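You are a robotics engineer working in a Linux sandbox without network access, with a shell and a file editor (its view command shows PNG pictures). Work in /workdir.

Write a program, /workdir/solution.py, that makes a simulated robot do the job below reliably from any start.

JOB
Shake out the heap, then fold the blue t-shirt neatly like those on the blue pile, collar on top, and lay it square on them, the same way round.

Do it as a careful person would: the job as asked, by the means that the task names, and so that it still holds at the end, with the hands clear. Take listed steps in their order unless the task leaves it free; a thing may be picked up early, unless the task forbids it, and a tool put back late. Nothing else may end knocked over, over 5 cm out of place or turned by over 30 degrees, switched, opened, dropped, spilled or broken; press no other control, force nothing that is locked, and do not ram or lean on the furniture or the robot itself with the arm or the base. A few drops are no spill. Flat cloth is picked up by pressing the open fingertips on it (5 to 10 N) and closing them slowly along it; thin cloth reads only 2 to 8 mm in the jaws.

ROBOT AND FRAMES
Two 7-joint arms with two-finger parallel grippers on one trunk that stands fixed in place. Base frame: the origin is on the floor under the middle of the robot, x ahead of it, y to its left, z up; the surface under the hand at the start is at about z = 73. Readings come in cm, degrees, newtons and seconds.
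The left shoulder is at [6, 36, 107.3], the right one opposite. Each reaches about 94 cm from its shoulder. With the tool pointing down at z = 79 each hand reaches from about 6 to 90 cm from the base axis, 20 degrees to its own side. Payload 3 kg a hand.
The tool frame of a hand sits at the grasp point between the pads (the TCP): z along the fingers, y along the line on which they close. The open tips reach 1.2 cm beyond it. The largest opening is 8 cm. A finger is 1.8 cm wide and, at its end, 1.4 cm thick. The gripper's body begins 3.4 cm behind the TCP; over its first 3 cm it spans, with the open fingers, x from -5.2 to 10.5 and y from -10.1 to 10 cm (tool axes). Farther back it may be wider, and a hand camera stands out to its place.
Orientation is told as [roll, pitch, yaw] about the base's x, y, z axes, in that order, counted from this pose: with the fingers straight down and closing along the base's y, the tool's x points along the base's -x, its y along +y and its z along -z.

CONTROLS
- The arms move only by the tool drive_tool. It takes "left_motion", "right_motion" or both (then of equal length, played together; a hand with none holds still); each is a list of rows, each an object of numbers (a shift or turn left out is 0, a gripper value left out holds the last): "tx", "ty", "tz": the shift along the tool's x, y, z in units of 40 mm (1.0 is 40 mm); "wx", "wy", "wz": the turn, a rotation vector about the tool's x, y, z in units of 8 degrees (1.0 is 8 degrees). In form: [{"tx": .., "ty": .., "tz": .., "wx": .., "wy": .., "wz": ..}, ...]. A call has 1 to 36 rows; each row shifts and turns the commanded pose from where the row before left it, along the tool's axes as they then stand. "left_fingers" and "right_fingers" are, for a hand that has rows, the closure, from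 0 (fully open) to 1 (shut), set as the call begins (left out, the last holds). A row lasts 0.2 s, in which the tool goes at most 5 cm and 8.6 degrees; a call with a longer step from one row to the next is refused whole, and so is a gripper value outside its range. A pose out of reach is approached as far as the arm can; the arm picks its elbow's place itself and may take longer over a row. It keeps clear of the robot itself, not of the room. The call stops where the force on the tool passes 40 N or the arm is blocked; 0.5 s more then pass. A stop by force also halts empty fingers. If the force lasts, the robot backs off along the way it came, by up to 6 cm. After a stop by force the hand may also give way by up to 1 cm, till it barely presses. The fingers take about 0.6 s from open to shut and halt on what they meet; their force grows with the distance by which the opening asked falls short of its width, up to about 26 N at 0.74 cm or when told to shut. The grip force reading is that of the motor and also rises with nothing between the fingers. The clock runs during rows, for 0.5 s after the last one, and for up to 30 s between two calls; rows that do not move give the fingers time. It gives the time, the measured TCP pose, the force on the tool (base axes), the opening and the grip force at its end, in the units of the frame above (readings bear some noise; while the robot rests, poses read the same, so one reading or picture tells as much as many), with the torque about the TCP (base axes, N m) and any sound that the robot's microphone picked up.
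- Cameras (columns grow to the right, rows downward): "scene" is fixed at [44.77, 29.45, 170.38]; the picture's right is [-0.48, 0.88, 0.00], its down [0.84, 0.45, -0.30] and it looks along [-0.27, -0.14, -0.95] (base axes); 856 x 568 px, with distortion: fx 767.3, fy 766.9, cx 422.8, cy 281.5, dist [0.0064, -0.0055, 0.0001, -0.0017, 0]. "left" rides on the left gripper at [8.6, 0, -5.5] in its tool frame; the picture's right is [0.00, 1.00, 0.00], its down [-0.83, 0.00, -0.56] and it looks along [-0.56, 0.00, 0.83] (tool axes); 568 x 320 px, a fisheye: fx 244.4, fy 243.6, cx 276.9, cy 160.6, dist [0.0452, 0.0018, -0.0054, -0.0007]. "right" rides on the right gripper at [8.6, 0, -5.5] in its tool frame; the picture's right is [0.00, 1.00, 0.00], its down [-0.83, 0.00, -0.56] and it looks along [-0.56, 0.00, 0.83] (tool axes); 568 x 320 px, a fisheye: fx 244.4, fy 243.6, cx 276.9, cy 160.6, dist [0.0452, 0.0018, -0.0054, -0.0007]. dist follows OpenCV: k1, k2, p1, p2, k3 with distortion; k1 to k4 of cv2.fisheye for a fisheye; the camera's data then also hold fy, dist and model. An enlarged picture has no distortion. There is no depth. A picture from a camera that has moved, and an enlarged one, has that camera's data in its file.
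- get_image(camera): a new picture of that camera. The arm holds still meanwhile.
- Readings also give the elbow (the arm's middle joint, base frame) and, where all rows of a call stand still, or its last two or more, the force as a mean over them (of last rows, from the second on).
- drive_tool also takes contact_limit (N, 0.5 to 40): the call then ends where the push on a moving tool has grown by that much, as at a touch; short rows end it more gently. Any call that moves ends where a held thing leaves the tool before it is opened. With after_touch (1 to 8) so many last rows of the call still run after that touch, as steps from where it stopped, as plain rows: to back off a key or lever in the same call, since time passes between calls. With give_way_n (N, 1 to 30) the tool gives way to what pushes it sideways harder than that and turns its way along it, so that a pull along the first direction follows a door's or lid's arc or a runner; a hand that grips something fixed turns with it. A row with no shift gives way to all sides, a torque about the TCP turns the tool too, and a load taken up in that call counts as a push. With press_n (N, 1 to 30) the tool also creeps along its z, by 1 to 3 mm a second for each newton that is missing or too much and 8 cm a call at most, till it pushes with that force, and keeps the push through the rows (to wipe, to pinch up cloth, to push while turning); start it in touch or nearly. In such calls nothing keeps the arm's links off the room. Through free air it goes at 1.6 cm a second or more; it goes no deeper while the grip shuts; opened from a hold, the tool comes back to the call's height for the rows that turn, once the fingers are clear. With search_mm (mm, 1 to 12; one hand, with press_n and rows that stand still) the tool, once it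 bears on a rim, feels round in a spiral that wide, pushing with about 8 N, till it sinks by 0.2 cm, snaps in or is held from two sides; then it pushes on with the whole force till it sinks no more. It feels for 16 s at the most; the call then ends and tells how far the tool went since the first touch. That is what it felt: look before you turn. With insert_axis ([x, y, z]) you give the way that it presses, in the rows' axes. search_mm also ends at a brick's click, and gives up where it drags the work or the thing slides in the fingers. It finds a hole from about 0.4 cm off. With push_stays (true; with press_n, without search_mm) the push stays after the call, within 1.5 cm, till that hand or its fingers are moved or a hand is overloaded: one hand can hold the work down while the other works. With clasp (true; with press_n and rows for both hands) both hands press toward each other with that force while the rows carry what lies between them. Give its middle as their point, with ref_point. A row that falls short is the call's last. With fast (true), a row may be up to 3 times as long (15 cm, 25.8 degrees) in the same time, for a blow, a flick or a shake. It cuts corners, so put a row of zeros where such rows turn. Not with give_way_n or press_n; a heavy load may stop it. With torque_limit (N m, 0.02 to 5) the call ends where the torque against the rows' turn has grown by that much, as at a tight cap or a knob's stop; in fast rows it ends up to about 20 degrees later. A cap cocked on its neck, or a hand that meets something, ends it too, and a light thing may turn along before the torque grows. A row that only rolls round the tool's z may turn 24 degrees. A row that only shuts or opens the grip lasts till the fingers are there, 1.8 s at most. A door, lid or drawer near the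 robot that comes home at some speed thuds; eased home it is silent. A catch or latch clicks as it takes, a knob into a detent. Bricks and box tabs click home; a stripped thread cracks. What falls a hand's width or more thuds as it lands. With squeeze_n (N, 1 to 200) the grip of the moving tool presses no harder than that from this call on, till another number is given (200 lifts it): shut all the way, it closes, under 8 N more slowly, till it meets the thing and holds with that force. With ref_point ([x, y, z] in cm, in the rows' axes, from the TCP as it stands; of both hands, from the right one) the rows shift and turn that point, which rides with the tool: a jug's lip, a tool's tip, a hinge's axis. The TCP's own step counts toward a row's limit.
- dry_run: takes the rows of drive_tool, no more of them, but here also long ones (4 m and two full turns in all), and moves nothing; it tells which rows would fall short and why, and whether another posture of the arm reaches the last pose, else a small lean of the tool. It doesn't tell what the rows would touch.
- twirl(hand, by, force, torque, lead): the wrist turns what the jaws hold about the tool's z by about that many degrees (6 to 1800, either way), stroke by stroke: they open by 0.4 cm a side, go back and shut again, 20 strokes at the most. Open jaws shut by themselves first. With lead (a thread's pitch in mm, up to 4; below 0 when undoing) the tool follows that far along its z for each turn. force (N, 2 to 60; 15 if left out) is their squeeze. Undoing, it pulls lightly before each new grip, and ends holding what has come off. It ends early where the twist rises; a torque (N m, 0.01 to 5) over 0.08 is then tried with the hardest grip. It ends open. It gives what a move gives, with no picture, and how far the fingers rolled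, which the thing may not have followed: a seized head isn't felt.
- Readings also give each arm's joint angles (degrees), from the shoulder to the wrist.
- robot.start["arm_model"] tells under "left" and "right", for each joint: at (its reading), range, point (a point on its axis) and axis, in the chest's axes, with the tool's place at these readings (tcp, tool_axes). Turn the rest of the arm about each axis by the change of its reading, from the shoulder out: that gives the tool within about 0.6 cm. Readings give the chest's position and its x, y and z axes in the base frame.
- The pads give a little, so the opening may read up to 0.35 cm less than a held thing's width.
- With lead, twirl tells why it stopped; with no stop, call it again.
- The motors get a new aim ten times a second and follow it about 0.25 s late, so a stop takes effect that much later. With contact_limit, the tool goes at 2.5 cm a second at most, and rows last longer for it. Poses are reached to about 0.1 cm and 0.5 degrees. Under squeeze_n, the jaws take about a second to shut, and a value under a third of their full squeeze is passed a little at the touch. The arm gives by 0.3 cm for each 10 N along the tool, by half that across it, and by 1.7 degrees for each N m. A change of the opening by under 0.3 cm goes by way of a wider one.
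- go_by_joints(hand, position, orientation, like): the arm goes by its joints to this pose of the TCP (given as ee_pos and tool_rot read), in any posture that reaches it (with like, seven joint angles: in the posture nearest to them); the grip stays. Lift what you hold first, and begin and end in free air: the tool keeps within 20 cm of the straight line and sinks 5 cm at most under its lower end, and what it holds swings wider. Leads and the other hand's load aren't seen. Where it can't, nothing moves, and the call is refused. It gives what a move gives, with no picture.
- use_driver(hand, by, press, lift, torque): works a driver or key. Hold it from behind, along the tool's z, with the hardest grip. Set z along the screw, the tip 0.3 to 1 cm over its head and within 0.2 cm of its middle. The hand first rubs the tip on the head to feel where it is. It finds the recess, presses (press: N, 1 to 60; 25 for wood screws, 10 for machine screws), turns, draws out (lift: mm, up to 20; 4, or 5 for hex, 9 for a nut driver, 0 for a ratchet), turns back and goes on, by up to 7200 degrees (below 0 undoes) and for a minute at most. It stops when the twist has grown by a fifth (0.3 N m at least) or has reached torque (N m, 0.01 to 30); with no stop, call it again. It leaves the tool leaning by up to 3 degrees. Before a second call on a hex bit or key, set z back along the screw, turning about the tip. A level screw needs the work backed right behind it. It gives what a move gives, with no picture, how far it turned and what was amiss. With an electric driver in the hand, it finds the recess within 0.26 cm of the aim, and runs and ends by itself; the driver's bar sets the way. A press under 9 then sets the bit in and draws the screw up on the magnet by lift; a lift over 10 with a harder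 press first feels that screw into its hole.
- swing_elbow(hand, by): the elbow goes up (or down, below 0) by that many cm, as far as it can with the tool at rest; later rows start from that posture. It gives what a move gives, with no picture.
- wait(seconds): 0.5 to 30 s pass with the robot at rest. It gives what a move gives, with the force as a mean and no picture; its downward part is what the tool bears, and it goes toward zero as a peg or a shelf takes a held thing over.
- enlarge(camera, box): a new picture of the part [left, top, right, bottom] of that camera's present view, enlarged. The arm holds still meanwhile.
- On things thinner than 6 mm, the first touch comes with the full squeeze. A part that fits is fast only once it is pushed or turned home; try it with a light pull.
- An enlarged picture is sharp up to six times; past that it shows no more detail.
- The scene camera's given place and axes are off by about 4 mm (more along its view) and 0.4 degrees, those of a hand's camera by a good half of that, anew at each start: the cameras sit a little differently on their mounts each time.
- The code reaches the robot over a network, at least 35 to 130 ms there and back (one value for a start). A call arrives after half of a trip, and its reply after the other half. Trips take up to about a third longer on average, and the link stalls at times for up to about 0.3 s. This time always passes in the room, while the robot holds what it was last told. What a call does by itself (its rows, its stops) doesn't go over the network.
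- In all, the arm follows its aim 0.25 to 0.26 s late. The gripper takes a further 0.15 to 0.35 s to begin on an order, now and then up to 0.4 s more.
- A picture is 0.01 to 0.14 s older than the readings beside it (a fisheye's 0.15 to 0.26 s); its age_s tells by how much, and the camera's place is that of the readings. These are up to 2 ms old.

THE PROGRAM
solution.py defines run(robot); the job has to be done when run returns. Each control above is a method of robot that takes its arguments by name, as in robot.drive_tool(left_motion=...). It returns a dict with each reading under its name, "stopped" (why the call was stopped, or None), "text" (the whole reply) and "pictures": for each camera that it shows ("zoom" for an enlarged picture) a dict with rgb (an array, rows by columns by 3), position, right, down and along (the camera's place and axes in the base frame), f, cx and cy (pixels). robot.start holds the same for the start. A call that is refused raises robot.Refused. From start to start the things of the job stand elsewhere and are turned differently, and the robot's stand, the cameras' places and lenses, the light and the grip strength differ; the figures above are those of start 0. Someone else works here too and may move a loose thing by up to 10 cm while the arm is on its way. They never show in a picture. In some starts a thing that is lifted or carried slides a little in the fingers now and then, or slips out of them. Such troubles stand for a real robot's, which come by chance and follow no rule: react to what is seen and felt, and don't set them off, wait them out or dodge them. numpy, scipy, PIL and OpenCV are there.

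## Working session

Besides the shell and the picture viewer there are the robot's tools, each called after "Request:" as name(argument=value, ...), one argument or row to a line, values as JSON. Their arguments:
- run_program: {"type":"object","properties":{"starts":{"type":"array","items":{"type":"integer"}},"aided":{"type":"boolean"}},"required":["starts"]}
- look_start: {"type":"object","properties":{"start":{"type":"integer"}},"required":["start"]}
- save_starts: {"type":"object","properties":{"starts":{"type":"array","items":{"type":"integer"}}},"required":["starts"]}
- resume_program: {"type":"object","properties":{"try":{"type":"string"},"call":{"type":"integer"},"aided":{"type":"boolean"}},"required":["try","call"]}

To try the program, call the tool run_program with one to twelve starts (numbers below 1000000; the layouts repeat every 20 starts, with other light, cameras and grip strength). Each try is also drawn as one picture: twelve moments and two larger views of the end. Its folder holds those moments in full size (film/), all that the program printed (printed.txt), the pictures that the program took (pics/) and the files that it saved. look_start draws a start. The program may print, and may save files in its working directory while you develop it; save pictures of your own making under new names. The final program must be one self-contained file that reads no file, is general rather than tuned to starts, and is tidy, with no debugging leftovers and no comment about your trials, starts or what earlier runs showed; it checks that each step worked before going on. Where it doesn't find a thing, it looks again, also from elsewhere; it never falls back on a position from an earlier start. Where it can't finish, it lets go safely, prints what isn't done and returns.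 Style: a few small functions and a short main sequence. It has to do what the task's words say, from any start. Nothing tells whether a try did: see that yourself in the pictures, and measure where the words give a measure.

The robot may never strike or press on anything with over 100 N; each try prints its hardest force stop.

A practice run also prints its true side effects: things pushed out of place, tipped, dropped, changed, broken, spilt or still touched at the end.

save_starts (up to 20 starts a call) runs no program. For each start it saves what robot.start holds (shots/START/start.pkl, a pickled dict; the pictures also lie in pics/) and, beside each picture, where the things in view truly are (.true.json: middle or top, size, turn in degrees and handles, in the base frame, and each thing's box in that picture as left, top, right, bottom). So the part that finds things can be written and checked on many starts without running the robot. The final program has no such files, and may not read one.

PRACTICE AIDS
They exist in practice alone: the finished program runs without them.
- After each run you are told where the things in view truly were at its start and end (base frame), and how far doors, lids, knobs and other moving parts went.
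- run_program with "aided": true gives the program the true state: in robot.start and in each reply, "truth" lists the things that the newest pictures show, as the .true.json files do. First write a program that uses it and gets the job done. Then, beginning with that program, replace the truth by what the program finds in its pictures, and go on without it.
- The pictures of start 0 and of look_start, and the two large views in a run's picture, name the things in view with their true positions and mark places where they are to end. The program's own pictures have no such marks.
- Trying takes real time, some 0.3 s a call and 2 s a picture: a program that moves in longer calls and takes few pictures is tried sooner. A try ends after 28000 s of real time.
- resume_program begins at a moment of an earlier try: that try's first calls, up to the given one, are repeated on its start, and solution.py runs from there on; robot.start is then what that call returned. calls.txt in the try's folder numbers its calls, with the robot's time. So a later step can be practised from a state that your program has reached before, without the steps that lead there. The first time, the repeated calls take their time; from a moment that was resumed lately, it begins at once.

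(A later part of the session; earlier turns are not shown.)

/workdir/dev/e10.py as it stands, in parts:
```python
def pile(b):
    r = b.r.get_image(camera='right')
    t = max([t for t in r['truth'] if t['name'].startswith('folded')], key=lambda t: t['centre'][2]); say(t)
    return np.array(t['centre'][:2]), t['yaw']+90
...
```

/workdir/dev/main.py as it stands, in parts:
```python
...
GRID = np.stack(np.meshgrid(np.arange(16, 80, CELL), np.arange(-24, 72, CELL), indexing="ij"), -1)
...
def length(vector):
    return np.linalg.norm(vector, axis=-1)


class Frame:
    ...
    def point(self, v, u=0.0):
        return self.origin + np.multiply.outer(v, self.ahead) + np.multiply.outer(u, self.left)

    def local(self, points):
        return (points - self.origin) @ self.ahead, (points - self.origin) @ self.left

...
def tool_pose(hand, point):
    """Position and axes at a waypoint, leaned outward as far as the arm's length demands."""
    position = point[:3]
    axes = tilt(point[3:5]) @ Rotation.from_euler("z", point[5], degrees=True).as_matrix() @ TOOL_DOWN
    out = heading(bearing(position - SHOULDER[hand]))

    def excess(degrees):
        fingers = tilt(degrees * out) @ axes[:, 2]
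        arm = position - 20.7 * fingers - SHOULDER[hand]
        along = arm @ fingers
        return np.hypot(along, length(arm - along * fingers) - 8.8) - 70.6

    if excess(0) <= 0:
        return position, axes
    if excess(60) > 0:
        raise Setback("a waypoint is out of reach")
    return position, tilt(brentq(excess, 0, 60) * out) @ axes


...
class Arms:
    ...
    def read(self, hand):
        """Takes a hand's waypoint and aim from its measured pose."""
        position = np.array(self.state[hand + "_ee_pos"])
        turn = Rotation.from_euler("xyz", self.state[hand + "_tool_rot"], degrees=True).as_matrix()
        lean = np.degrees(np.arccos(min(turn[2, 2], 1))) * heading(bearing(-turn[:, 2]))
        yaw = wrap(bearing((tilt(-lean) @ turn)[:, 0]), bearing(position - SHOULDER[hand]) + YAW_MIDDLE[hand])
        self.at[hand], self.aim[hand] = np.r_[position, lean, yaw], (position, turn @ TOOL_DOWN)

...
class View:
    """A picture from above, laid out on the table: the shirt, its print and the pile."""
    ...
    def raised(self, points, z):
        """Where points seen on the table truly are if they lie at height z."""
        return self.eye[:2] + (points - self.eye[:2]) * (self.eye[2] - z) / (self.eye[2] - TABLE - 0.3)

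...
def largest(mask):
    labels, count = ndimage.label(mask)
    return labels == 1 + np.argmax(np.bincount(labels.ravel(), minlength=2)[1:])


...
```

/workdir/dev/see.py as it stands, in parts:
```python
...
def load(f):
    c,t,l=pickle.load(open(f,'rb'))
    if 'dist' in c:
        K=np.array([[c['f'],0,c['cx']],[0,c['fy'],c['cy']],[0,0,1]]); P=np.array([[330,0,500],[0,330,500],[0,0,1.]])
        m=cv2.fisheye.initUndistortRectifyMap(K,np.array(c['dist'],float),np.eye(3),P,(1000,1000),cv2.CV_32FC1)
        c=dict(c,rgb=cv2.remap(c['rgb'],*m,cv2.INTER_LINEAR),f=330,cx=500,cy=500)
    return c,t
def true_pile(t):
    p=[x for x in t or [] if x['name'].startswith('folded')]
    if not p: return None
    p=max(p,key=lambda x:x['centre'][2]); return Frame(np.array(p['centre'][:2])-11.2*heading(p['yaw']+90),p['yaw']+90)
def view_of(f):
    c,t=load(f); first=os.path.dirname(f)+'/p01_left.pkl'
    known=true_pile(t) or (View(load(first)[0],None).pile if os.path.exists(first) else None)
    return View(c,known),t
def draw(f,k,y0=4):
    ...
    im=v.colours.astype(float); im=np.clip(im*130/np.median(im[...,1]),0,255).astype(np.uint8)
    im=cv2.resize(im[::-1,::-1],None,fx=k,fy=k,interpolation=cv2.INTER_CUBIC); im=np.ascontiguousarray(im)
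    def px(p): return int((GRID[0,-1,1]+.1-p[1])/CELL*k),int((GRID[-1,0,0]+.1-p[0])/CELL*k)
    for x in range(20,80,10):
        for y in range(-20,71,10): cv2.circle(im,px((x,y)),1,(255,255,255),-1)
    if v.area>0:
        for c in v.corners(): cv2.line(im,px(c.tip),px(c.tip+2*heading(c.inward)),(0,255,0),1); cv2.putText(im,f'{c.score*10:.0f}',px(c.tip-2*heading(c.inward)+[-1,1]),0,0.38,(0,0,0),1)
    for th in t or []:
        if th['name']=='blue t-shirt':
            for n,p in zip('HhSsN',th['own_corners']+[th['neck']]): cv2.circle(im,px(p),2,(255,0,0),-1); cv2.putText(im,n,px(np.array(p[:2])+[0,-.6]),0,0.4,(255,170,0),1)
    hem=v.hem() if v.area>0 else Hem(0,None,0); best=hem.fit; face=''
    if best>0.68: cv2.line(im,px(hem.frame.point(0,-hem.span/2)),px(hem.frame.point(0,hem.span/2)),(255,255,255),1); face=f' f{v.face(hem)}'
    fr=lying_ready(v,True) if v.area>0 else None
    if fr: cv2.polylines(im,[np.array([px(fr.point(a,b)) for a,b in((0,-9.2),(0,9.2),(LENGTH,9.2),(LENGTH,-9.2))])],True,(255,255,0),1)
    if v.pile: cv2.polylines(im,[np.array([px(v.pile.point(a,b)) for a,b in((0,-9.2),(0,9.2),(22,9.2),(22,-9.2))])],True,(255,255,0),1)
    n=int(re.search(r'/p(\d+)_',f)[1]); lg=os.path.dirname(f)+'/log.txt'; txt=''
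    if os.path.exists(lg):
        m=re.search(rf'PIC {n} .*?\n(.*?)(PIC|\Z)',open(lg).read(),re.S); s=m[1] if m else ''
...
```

View /workdir/dev/t.png

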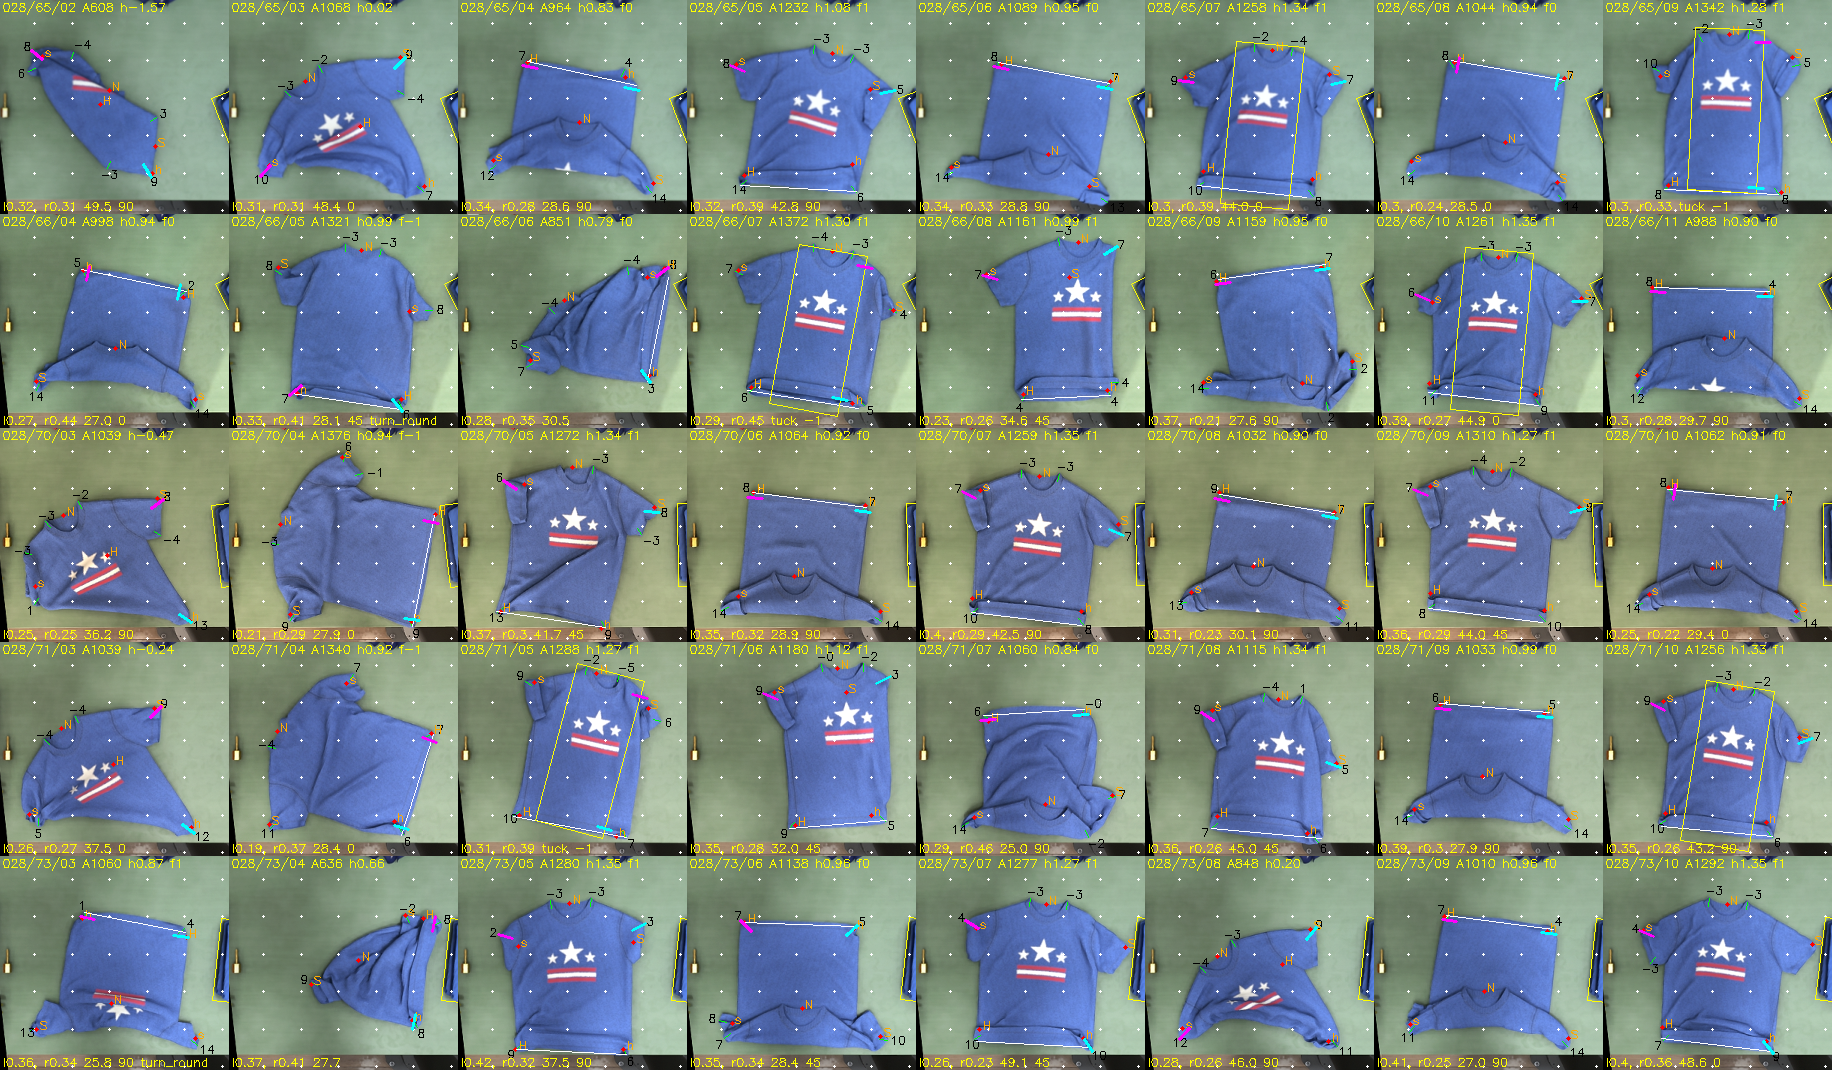

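```bash
cd /workdir; cat > dev/m2.py <<'E'
import sys,pickle; sys.path.insert(0,'dev')
from see import *
ims=[]
for f in sys.argv[1:]:
    v,t=view_of(f); P=true_pile(t)
    pts=v.raised(GRID[largest(v.cloth)],78.0); a,u=P.local(pts)
    print(f[5:20],'v',np.round(np.percentile(a,[.3,99.7]),1),' '.join(f'{x}:{u[abs(a-x)<.5].min():.1f}/{u[abs(a-x)<.5].max():.1f}' for x in (2,6,10,14,18,21) if (abs(a-x)<.5).any()), 'print',np.round(P.local(v.pile.origin),1),round(v.pile.angle-P.angle,1))
    s=[x for x in t if x['name']=='blue t-shirt'][0]
    print('    own',np.round(np.transpose(P.local(np.array(s['own_corners']+[s['neck']])[:,:2])),1).tolist(),'centre',np.round(P.local(np.array(s['centre'][:2])),1),s['top_z'])
    c,_=load(f); G=P.point(*np.meshgrid(np.arange(28,-6,-.08),np.arange(17,-17,-.08),indexing='ij'))
    r=(np.dstack([G,np.full(G.shape[:2],78.)])-c['position'])@np.array([c['right'],c['down'],c['along']]).T
    px=(c['f']*r[...,:2]/r[...,2:]+[c['cx'],c['cy']]).astype(np.float32); im=cv2.remap(c['rgb'],px[...,0],px[...,1],cv2.INTER_CUBIC)
    cv2.rectangle(im,(int((17-9.45)/.08),int((28-22.65)/.08)),(int((17+9.45)/.08),int((28+.25)/.08)),(255,255,0),1)
    cv2.putText(im,f[5:20],(2,14),0,.5,(255,255,0),1); ims.append(im)
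while len(ims)%4: ims.append(np.zeros_like(ims[0]))
cv2.imwrite('dev/t.png',np.vstack([np.hstack(ims[i:i+4]) for i in range(0,len(ims),4)])[:,:,::-1])
E
python dev/m2.py runs/028_start68/p08_left.pkl runs/028_start69/p09_left.pkl runs/028_start72/p08_left.pkl runs/028_start74/p09_left.pkl
cat > dev/m3.py <<'E'
import sys,re,glob,pickle,numpy as np
for d in sorted(glob.glob(f'runs/{sys.argv[1]}_start*')):
    parts=re.split(r'PIC (\d+) ',open(d+'/log.txt').read()); ang=None
    for n,s in zip(parts[1::2],parts[2::2]):
        if m:=re.search(r'>> spread (.*)',s): ang=m[1]
        sp=re.findall(r'<< span (.*)',s)
        if sp and float(sp[-1])<31.5 and 'release<spread' in s:
            try: t=[x for x in pickle.load(open(f'{d}/p{int(n)+1:02d}_left.pkl','rb'))[1] if x['name']=='blue t-shirt'][0]
            except Exception: continue
            h=np.array(t['own_corners'][:2]); nk=np.array(t['neck'])
            print(d[-2:],n,ang,sp[-1],'hem',h[:,0],h[:,2],'neck',nk,'len',round(np.linalg.norm(nk[:2]-h[:,:2].mean(0)),1),t['lies_open'])
E
python dev/m3.py 028; grep -A22 'PIC 6 ' runs/028_start70/log.txt | cut -c1-220
```

```text
028_start68/p08 v [ 0.9 23. ] 2:-9.1/9.8 6:-9.1/10.4 10:-9.2/11.1 14:-9.5/12.2 18:-9.5/12.6 21:-8.5/12.1 print [1.1 1.4] -1.4
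    own [[20.8, 7.5], [20.1, -3.8], [14.9, 1.9], [19.3, 1.2], [22.1, 0.3]] centre [11.4  1.6] 80.7
028_start69/p09 v [ 0.1 22.8] 2:-10.0/10.1 6:-10.2/10.5 10:-10.3/11.2 14:-11.1/11.9 18:-11.1/12.0 21:-8.7/10.6 print [0.5 0.9] 5.7
    own [[21.0, 9.4], [18.6, -6.5], [16.8, -5.7], [16.2, -0.7], [22.5, 3.1]] centre [11.   1.1] 80.4
028_start72/p08 v [ 0.3 22.3] 2:-8.8/10.4 6:-8.7/11.0 10:-9.2/12.2 14:-9.9/13.0 18:-9.5/13.7 21:-8.5/11.3 print [1.  0.5] 2.9
    own [[20.7, 9.3], [18.6, -7.8], [14.5, 0.6], [17.3, 3.2], [21.9, 1.3]] centre [11.1  1.2] 80.5
028_start74/p09 v [ 0.8 22.6] 2:-9.1/9.9 6:-10.3/10.0 10:-10.6/10.6 14:-11.3/11.6 18:-11.8/12.0 21:-10.8/10.8 print [1.  0.6] -0.7
    own [[22.6, 7.0], [19.2, -6.7], [15.5, -0.3], [16.2, 0.9], [21.3, 0.5]] centre [11.5  0.6] 80.8
64 4 45 27.9 hem [27.1 29.9] [74.5 74.1] neck [65.5 38.1 73.2] len 37.0 0.84
64 6 45 29.6 hem [28.3 25.6] [73.5 73.2] neck [66.9 35.4 73.2] len 40.2 0.89
65 4 90 28.6 hem [29.3 32.3] [76.  74.1] neck [61.8 30.3 73.2] len 32.4 0.81
65 6 90 28.8 hem [30.4 28.2] [75.3 74.7] neck [62.8 35.1 73.2] len 33.7 0.82
65 8 0 28.5 hem [26.6 24.9] [74.2 74.2] neck [66.9 35.5 73.2] len 41.2 0.86
66 4 0 27.0 hem [26.8 28.4] [74.8 74.6] neck [66.5 33.8 73.2] len 39.0 0.87
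66 6 45 30.5 hem [30.  25.6] [76.5 74.2] neck [66.1 30.5 73.2] len 39.1 0.9
66 9 90 27.6 hem [30.9 28.1] [76.  74.7] neck [64.5 36.  73.2] len 35.3 0.83
66 11 90 29.7 hem [31.  27.3] [75.2 74.6] neck [63.7 33.9 73.2] len 35.0 0.88
67 6 0 27.0 hem [27.8 50.6] [73.8 75.2] neck [68.7 35.4 73.6] len 29.6 0.69
67 9 90 29.2 hem [26.7 29.4] [74.3 74.4] neck [64.5 37.  73.3] len 36.5 0.87
68 4 0 30.1 hem [27.4 26.8] [73.9 73.9] neck [68.9 36.4 73.2] len 41.8 0.94
69 4 0 28.2 hem [27.7 25.5] [73.6 73.6] neck [68.3 34.7 73.2] len 42.0 0.9
70 4 0 27.9 hem [27.2 22.7] [73.9 73.1] neck [65.5 38.7 73.4] len 41.0 0.84
70 6 90 28.9 hem [30.8 27.2] [75.8 75.5] neck [63.3 36.2 73.2] len 34.5 0.83
70 8 90 30.1 hem [32.1 27.5] [75.2 74.8] neck [64.6 37.7 73.2] len 34.8 0.86
70 10 0 29.4 hem [28.3 24.7] [74.2 74.3] neck [67.8 34.6 73.2] len 41.5 0.94
71 4 0 28.4 hem [30.  24.3] [73.6 73.2] neck [67.8 32.2 73.4] len 41.4 0.83
71 7 90 25.0 hem [29.6 25.2] [73.6 75.3] neck [60.8 33.7 73.2] len 33.7 0.71
71 9 90 27.9 hem [30.3 28. ] [75.2 75. ] neck [63.5 34.4 73.2] len 34.7 0.81
72 4 90 27.5 hem [26.7 23.6] [73.2 74. ] neck [65.6 34.5 73.2] len 40.7 0.88
73 4 90 27.7 hem [24.6 24.6] [73.9 74.7] neck [63.6 39.4 73.2] len 39.0 0.83
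73 6 45 28.4 hem [30.  27.4] [74.5 74.4] neck [63.2 34.4 73.2] len 34.7 0.83
73 9 90 27.0 hem [30.4 26.7] [74.5 74.4] neck [63.1 36.  73.2] len 34.7 0.85
74 5 90 28.3 hem [25.3 24.9] [74.1 75.3] neck [63.9 31.4 73.2] len 39.3 0.86
75 4 90 26.5 hem [27.1 29.8] [74.3 75.2] neck [63.3 33.1 73.4] len 35.3 0.81
75 6 0 28.6 hem [25.8 28.9] [74.7 75.1] neck [69.1 37.8 73.2] len 41.8 0.88
75 8 0 28.3 hem [25.2 30.3] [75.2 75.8] neck [67.9 39.3 73.2] len 40.2 0.89
75 10 90 30.3 hem [30.2 26.2] [74.2 75.4] neck [64.7 35.5 73.2] len 36.9 0.92
#84 [look] PIC 6 170.4s 0.7 76.9
>> spread 90
>> lift_by 
>> pinch {'l': [57.5, 51.0, -7.4], 'r': [53.9, 22.4, 172.6]}
#86 [pinch<lift_by] 1264r 174.3s |l [57.6,50.9,74.9] [0,0,-8] F[1.0,-0.5,-0.6] w4.01 |r [54.2,22.2,74.8] [0,0,172] F[1.1,0.2,-0.8] w4.02
#87 [pinch<lift_by] 1273r 175.5s |l [57.6,50.9,74.5] [0,0,-8] F[-0.5,0.4,2.5] w4.01 |r [54.2,22.2,74.5] [0,0,172] F[-0.2,-0.4,2.3] w3.99
#88 [pinch<lift_by] 1287r 177.0s |l [57.6,50.8,74.5] [0,0,-8] F[-0.1,-2.8,2.8] w0.35 |r [54.2,22.3,74.5] [0,0,172] F[0.7,2.2,3.1] w0.32
<< pinched {'l': 0.35, 'r': 0.32}
#89 [lift_by<spread] 1308r 179.8s |l [53.7,52.6,120.8] [0,0,-6] F[-0.3,-1.9,-0.9] w0.35 |r [50.5,23.8,120.6] [-8,4,173] F[1.3,1.9,-1.1] w0.28
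#90 [lift_by<spread] 1315r 181.0s |l [53.6,52.9,120.9] [0,0,-6] F[-0.1,-4.2,-0.9] w0.35 |r [50.3,23.3,120.7] [-7,4,174] F[0.4,4.1,-0.7] w0.3 stopped in row 2 (left hand): the force on the tool changed by as much as was a
#91 [lift_by<spread] 1320r 181.8s |l [53.5,52.5,121.0] [0,0,-6] F[-0.3,-2.2,-0.2] w0.35 |r [50.6,23.6,121.0] [-7,5,174] F[0.9,2.1,-0.7] w0.3
<< span 28.9
#92 [shake<spread] 1336r 184.3s |l [53.4,52.4,120.9] [0,0,-6] F[-0.2,-3.1,-0.8] w0.35 |r [50.5,23.4,121.2] [-7,5,174] F[-0.1,2.3,0.1] w0.3
#93 [spread] 1348r 186.0s |l [75.2,48.4,118.8] [0,0,-6] F[0.8,-1.8,-0.3] w0.35 |r [72.3,19.5,119.1] [-28,25,167] F[1.0,2.7,-1.1] w0.3
#94 [spread] 1383r 190.6s |l [30.3,53.2,75.3] [0,0,-6] F[-0.6,-4.0,0.3] w0.35 |r [27.4,24.0,75.6] [1,0,174] F[0.5,3.2,0.0] w0.3
#95 [release<spread] 1394r 191.8s |l [30.4,53.3,75.3] [0,0,-6] F[0.1,-0.1,-0.5] w2.22 |r [27.5,24.0,75.6] [1,0,174] F[0.3,-0.2,0.1] w2.2
#96 [release<spread] 1402r 192.7s |l [28.5,53.4,75.4] [0,0,-6] F[0.0,-0.1,0.6] w2.22 |r [25.4,24.1,75.6] [1,0,174] F[0.8,0.2,-0.7] w2.2
#97 [release<spread] 1415r 194.4s |l [28.5,53.5,79.5] [0,0,-6] F[-0.7,0.3,0.5] w2.22 |r [25.5,24.2,83.0] [1,0,174] F[0.1,-0.3,-0.9] w2.2 left hand out of reach, approached as far as the arm can: row 2 (row 2: joint 4 at 
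#101 [look] PIC 7 202.6s 0.83 76.8
>> spread 90
>> lift_by 
>> pinch {'l': [58.4, 55.1, -27.5], 'r': [48.3, 15.7, 160.2]}
#103 [pinch<lift_by] 1440r 206.3s |l [58.4,55.3,74.9] [0,0,-28] F[0.3,0.3,0.1] w4.02 |r [48.4,15.7,74.7] [0,0,160] F[0.7,1.5,0.1] w3.97
```

View /workdir/dev/t.png

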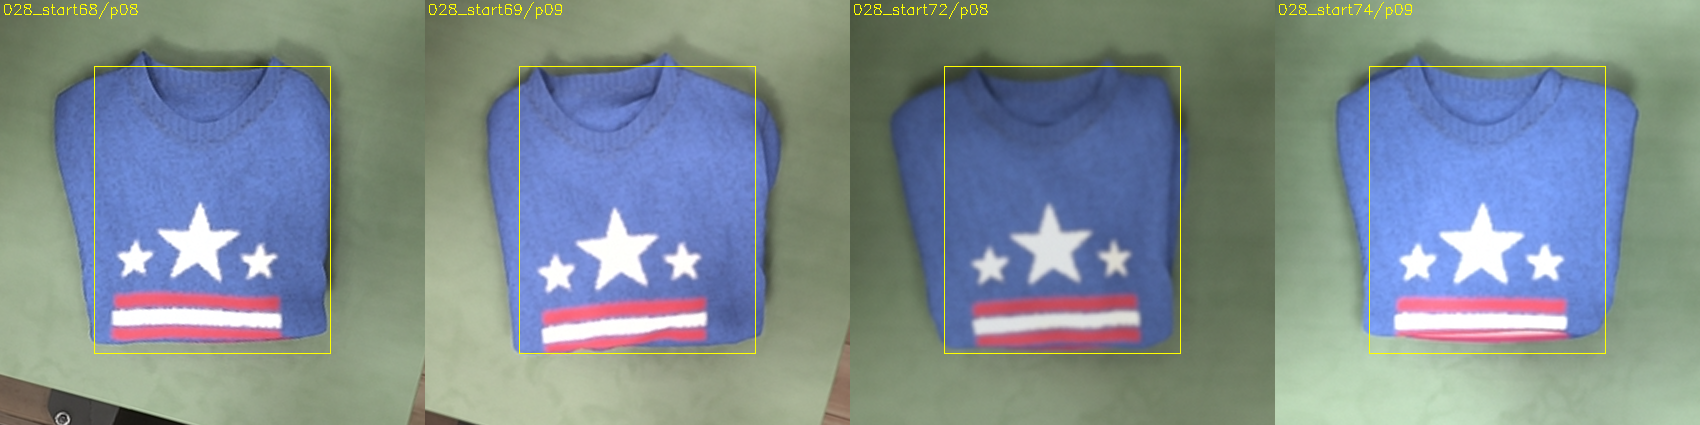

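```bash
cd /workdir; cat > dev/m4.py <<'E'
import sys,pickle,glob; sys.path.insert(0,'dev')
from see import *
for d in sorted(glob.glob(f'runs/{sys.argv[1]}_start*')):
    fs=sorted(glob.glob(d+'/p*_left.pkl')); prev=None; out=[]
    for f in fs:
        c,t=load(f); P=true_pile(t)
        if P and prev and length(P.point(11.2)-prev.point(11.2))>0.25: out.append(f'{f[-11:-9]}:{np.round(P.point(11.2)-prev.point(11.2),1)}')
        prev=P or prev
    c,t=load(fs[2]); P=true_pile(t); v=View(c,None)
    print(d[-2:],np.round(P.point(11.2),1),P.angle,'est centre err (v,u)',np.round(np.array(P.local(v.pile.point(11.2)))-[11.2,0],1),round(v.pile.angle-P.angle,1),out)
E
python dev/m4.py 028; python dev/m4.py 027; grep -h SETBACK runs/028*/log.txt; grep -h -o 'dry/.*' runs/028*/log.txt | cut -c1-140 | head -40; python dev/see.py 8 0.75 runs/028_start64/p{02,03,05,06,07,08,09,10}_left.pkl runs/028_start67/p{02,03,04,05,06,07,08,09}_left.pkl runs/028_start75/p{03,04,05,06,07,08,09,10}_left.pkl runs/028_start68/p0{2,3,4}_left.pkl runs/028_start69/p0{2,3,4,5}_left.pkl runs/028_start72/p04_left.pkl runs/028_start74/p0{2,3,4,5}_left.pkl runs/028_start73/p{02,11,12}_left.pkl runs/028_start64/p11_left.pkl
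```

```text
64 [54.  -2.8] 2.0 est centre err (v,u) [-0.2  0.1] 0.9 []
65 [43.6 -0.3] 20.0 est centre err (v,u) [-0.2  0.7] 1.4 []
66 [52.  -1.6] 26.0 est centre err (v,u) [0.1 0.2] 1.3 []
67 [41.2  0.3] -12.0 est centre err (v,u) [0.1 0.8] 1.9 []
68 [42.3  2.3] 15.0 est centre err (v,u) [0.2 0.3] 1.9 []
69 [45.6  2.1] 19.0 est centre err (v,u) [0.  0.2] 1.1 ['09:[-0.5 -0.7]']
70 [45.8  2.1] 5.0 est centre err (v,u) [0.  0.3] 1.5 ['05:[-0.5 -1.1]']
71 [46.5 -3.7] -7.0 est centre err (v,u) [-0.3 -0.3] 1.1 []
72 [50.6  1.2] 2.0 est centre err (v,u) [-0.2  0.8] 1.2 []
73 [47.9  1.9] -7.0 est centre err (v,u) [-0.   0.2] 0.8 []
74 [51.4  0.5] 3.0 est centre err (v,u) [0.3 0.2] 0.5 ['09:[-0.3 -0.1]']
75 [40.8 -0.3] -7.0 est centre err (v,u) [0.3 0.2] 0.5 []
52 [50.6  1.3] 2.0 est centre err (v,u) [-0.3  0.2] 1.0 []
53 [47.9  1.9] -7.0 est centre err (v,u) [-0.2  0.2] 0.9 []
54 [51.4  0.5] 3.0 est centre err (v,u) [-0.   0.4] 0.9 []
55 [40.8 -0.3] -7.0 est centre err (v,u) [0.4 0. ] 0.3 []
56 [42.3 -3.2] -4.0 est centre err (v,u) [-0.4 -0.2] 0.8 []
57 [46.1  3.4] 26.0 est centre err (v,u) [0.4 0.6] 1.4 []
58 [44.4  3.5] 21.0 est centre err (v,u) [0.4 0.7] 2.0 []
59 [51.2 -1.5] -20.0 est centre err (v,u) [-0.1  0.5] 1.3 []
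60 [45.  -0.3] 20.0 est centre err (v,u) [0.1 0.3] 1.0 []
61 [47.2  5.3] -3.0 est centre err (v,u) [0.2 0.4] 0.8 []
62 [48.4  3.7] -9.0 est centre err (v,u) [-0.4  0.5] 0.6 []
63 [46.9 -1.6] 2.0 est centre err (v,u) [0.3 0.2] 0.8 []
dry/17 left hand would fall short: row 4, 5, 6 (row 4: joint 4, 7 at its end (1 is at the shoulder); short by 0.8 cm and 2.0 degrees; anothe
dry/17 left hand would fall short: row 5, 6 (row 5: joint 4 at its end (1 is at the shoulder); short by 5.7 cm and 0.0 degrees; another post
dry/17 left hand would fall short: row 5, 6 (row 5: the arm would meet the robot's body; short by 7.6 cm and 0.0 degrees; another posture of
dry/17 left hand would fall short: row 5, 6 (row 5: joint 4 at its end (1 is at the shoulder); short by 7.0 cm and 0.0 degrees; another post
```

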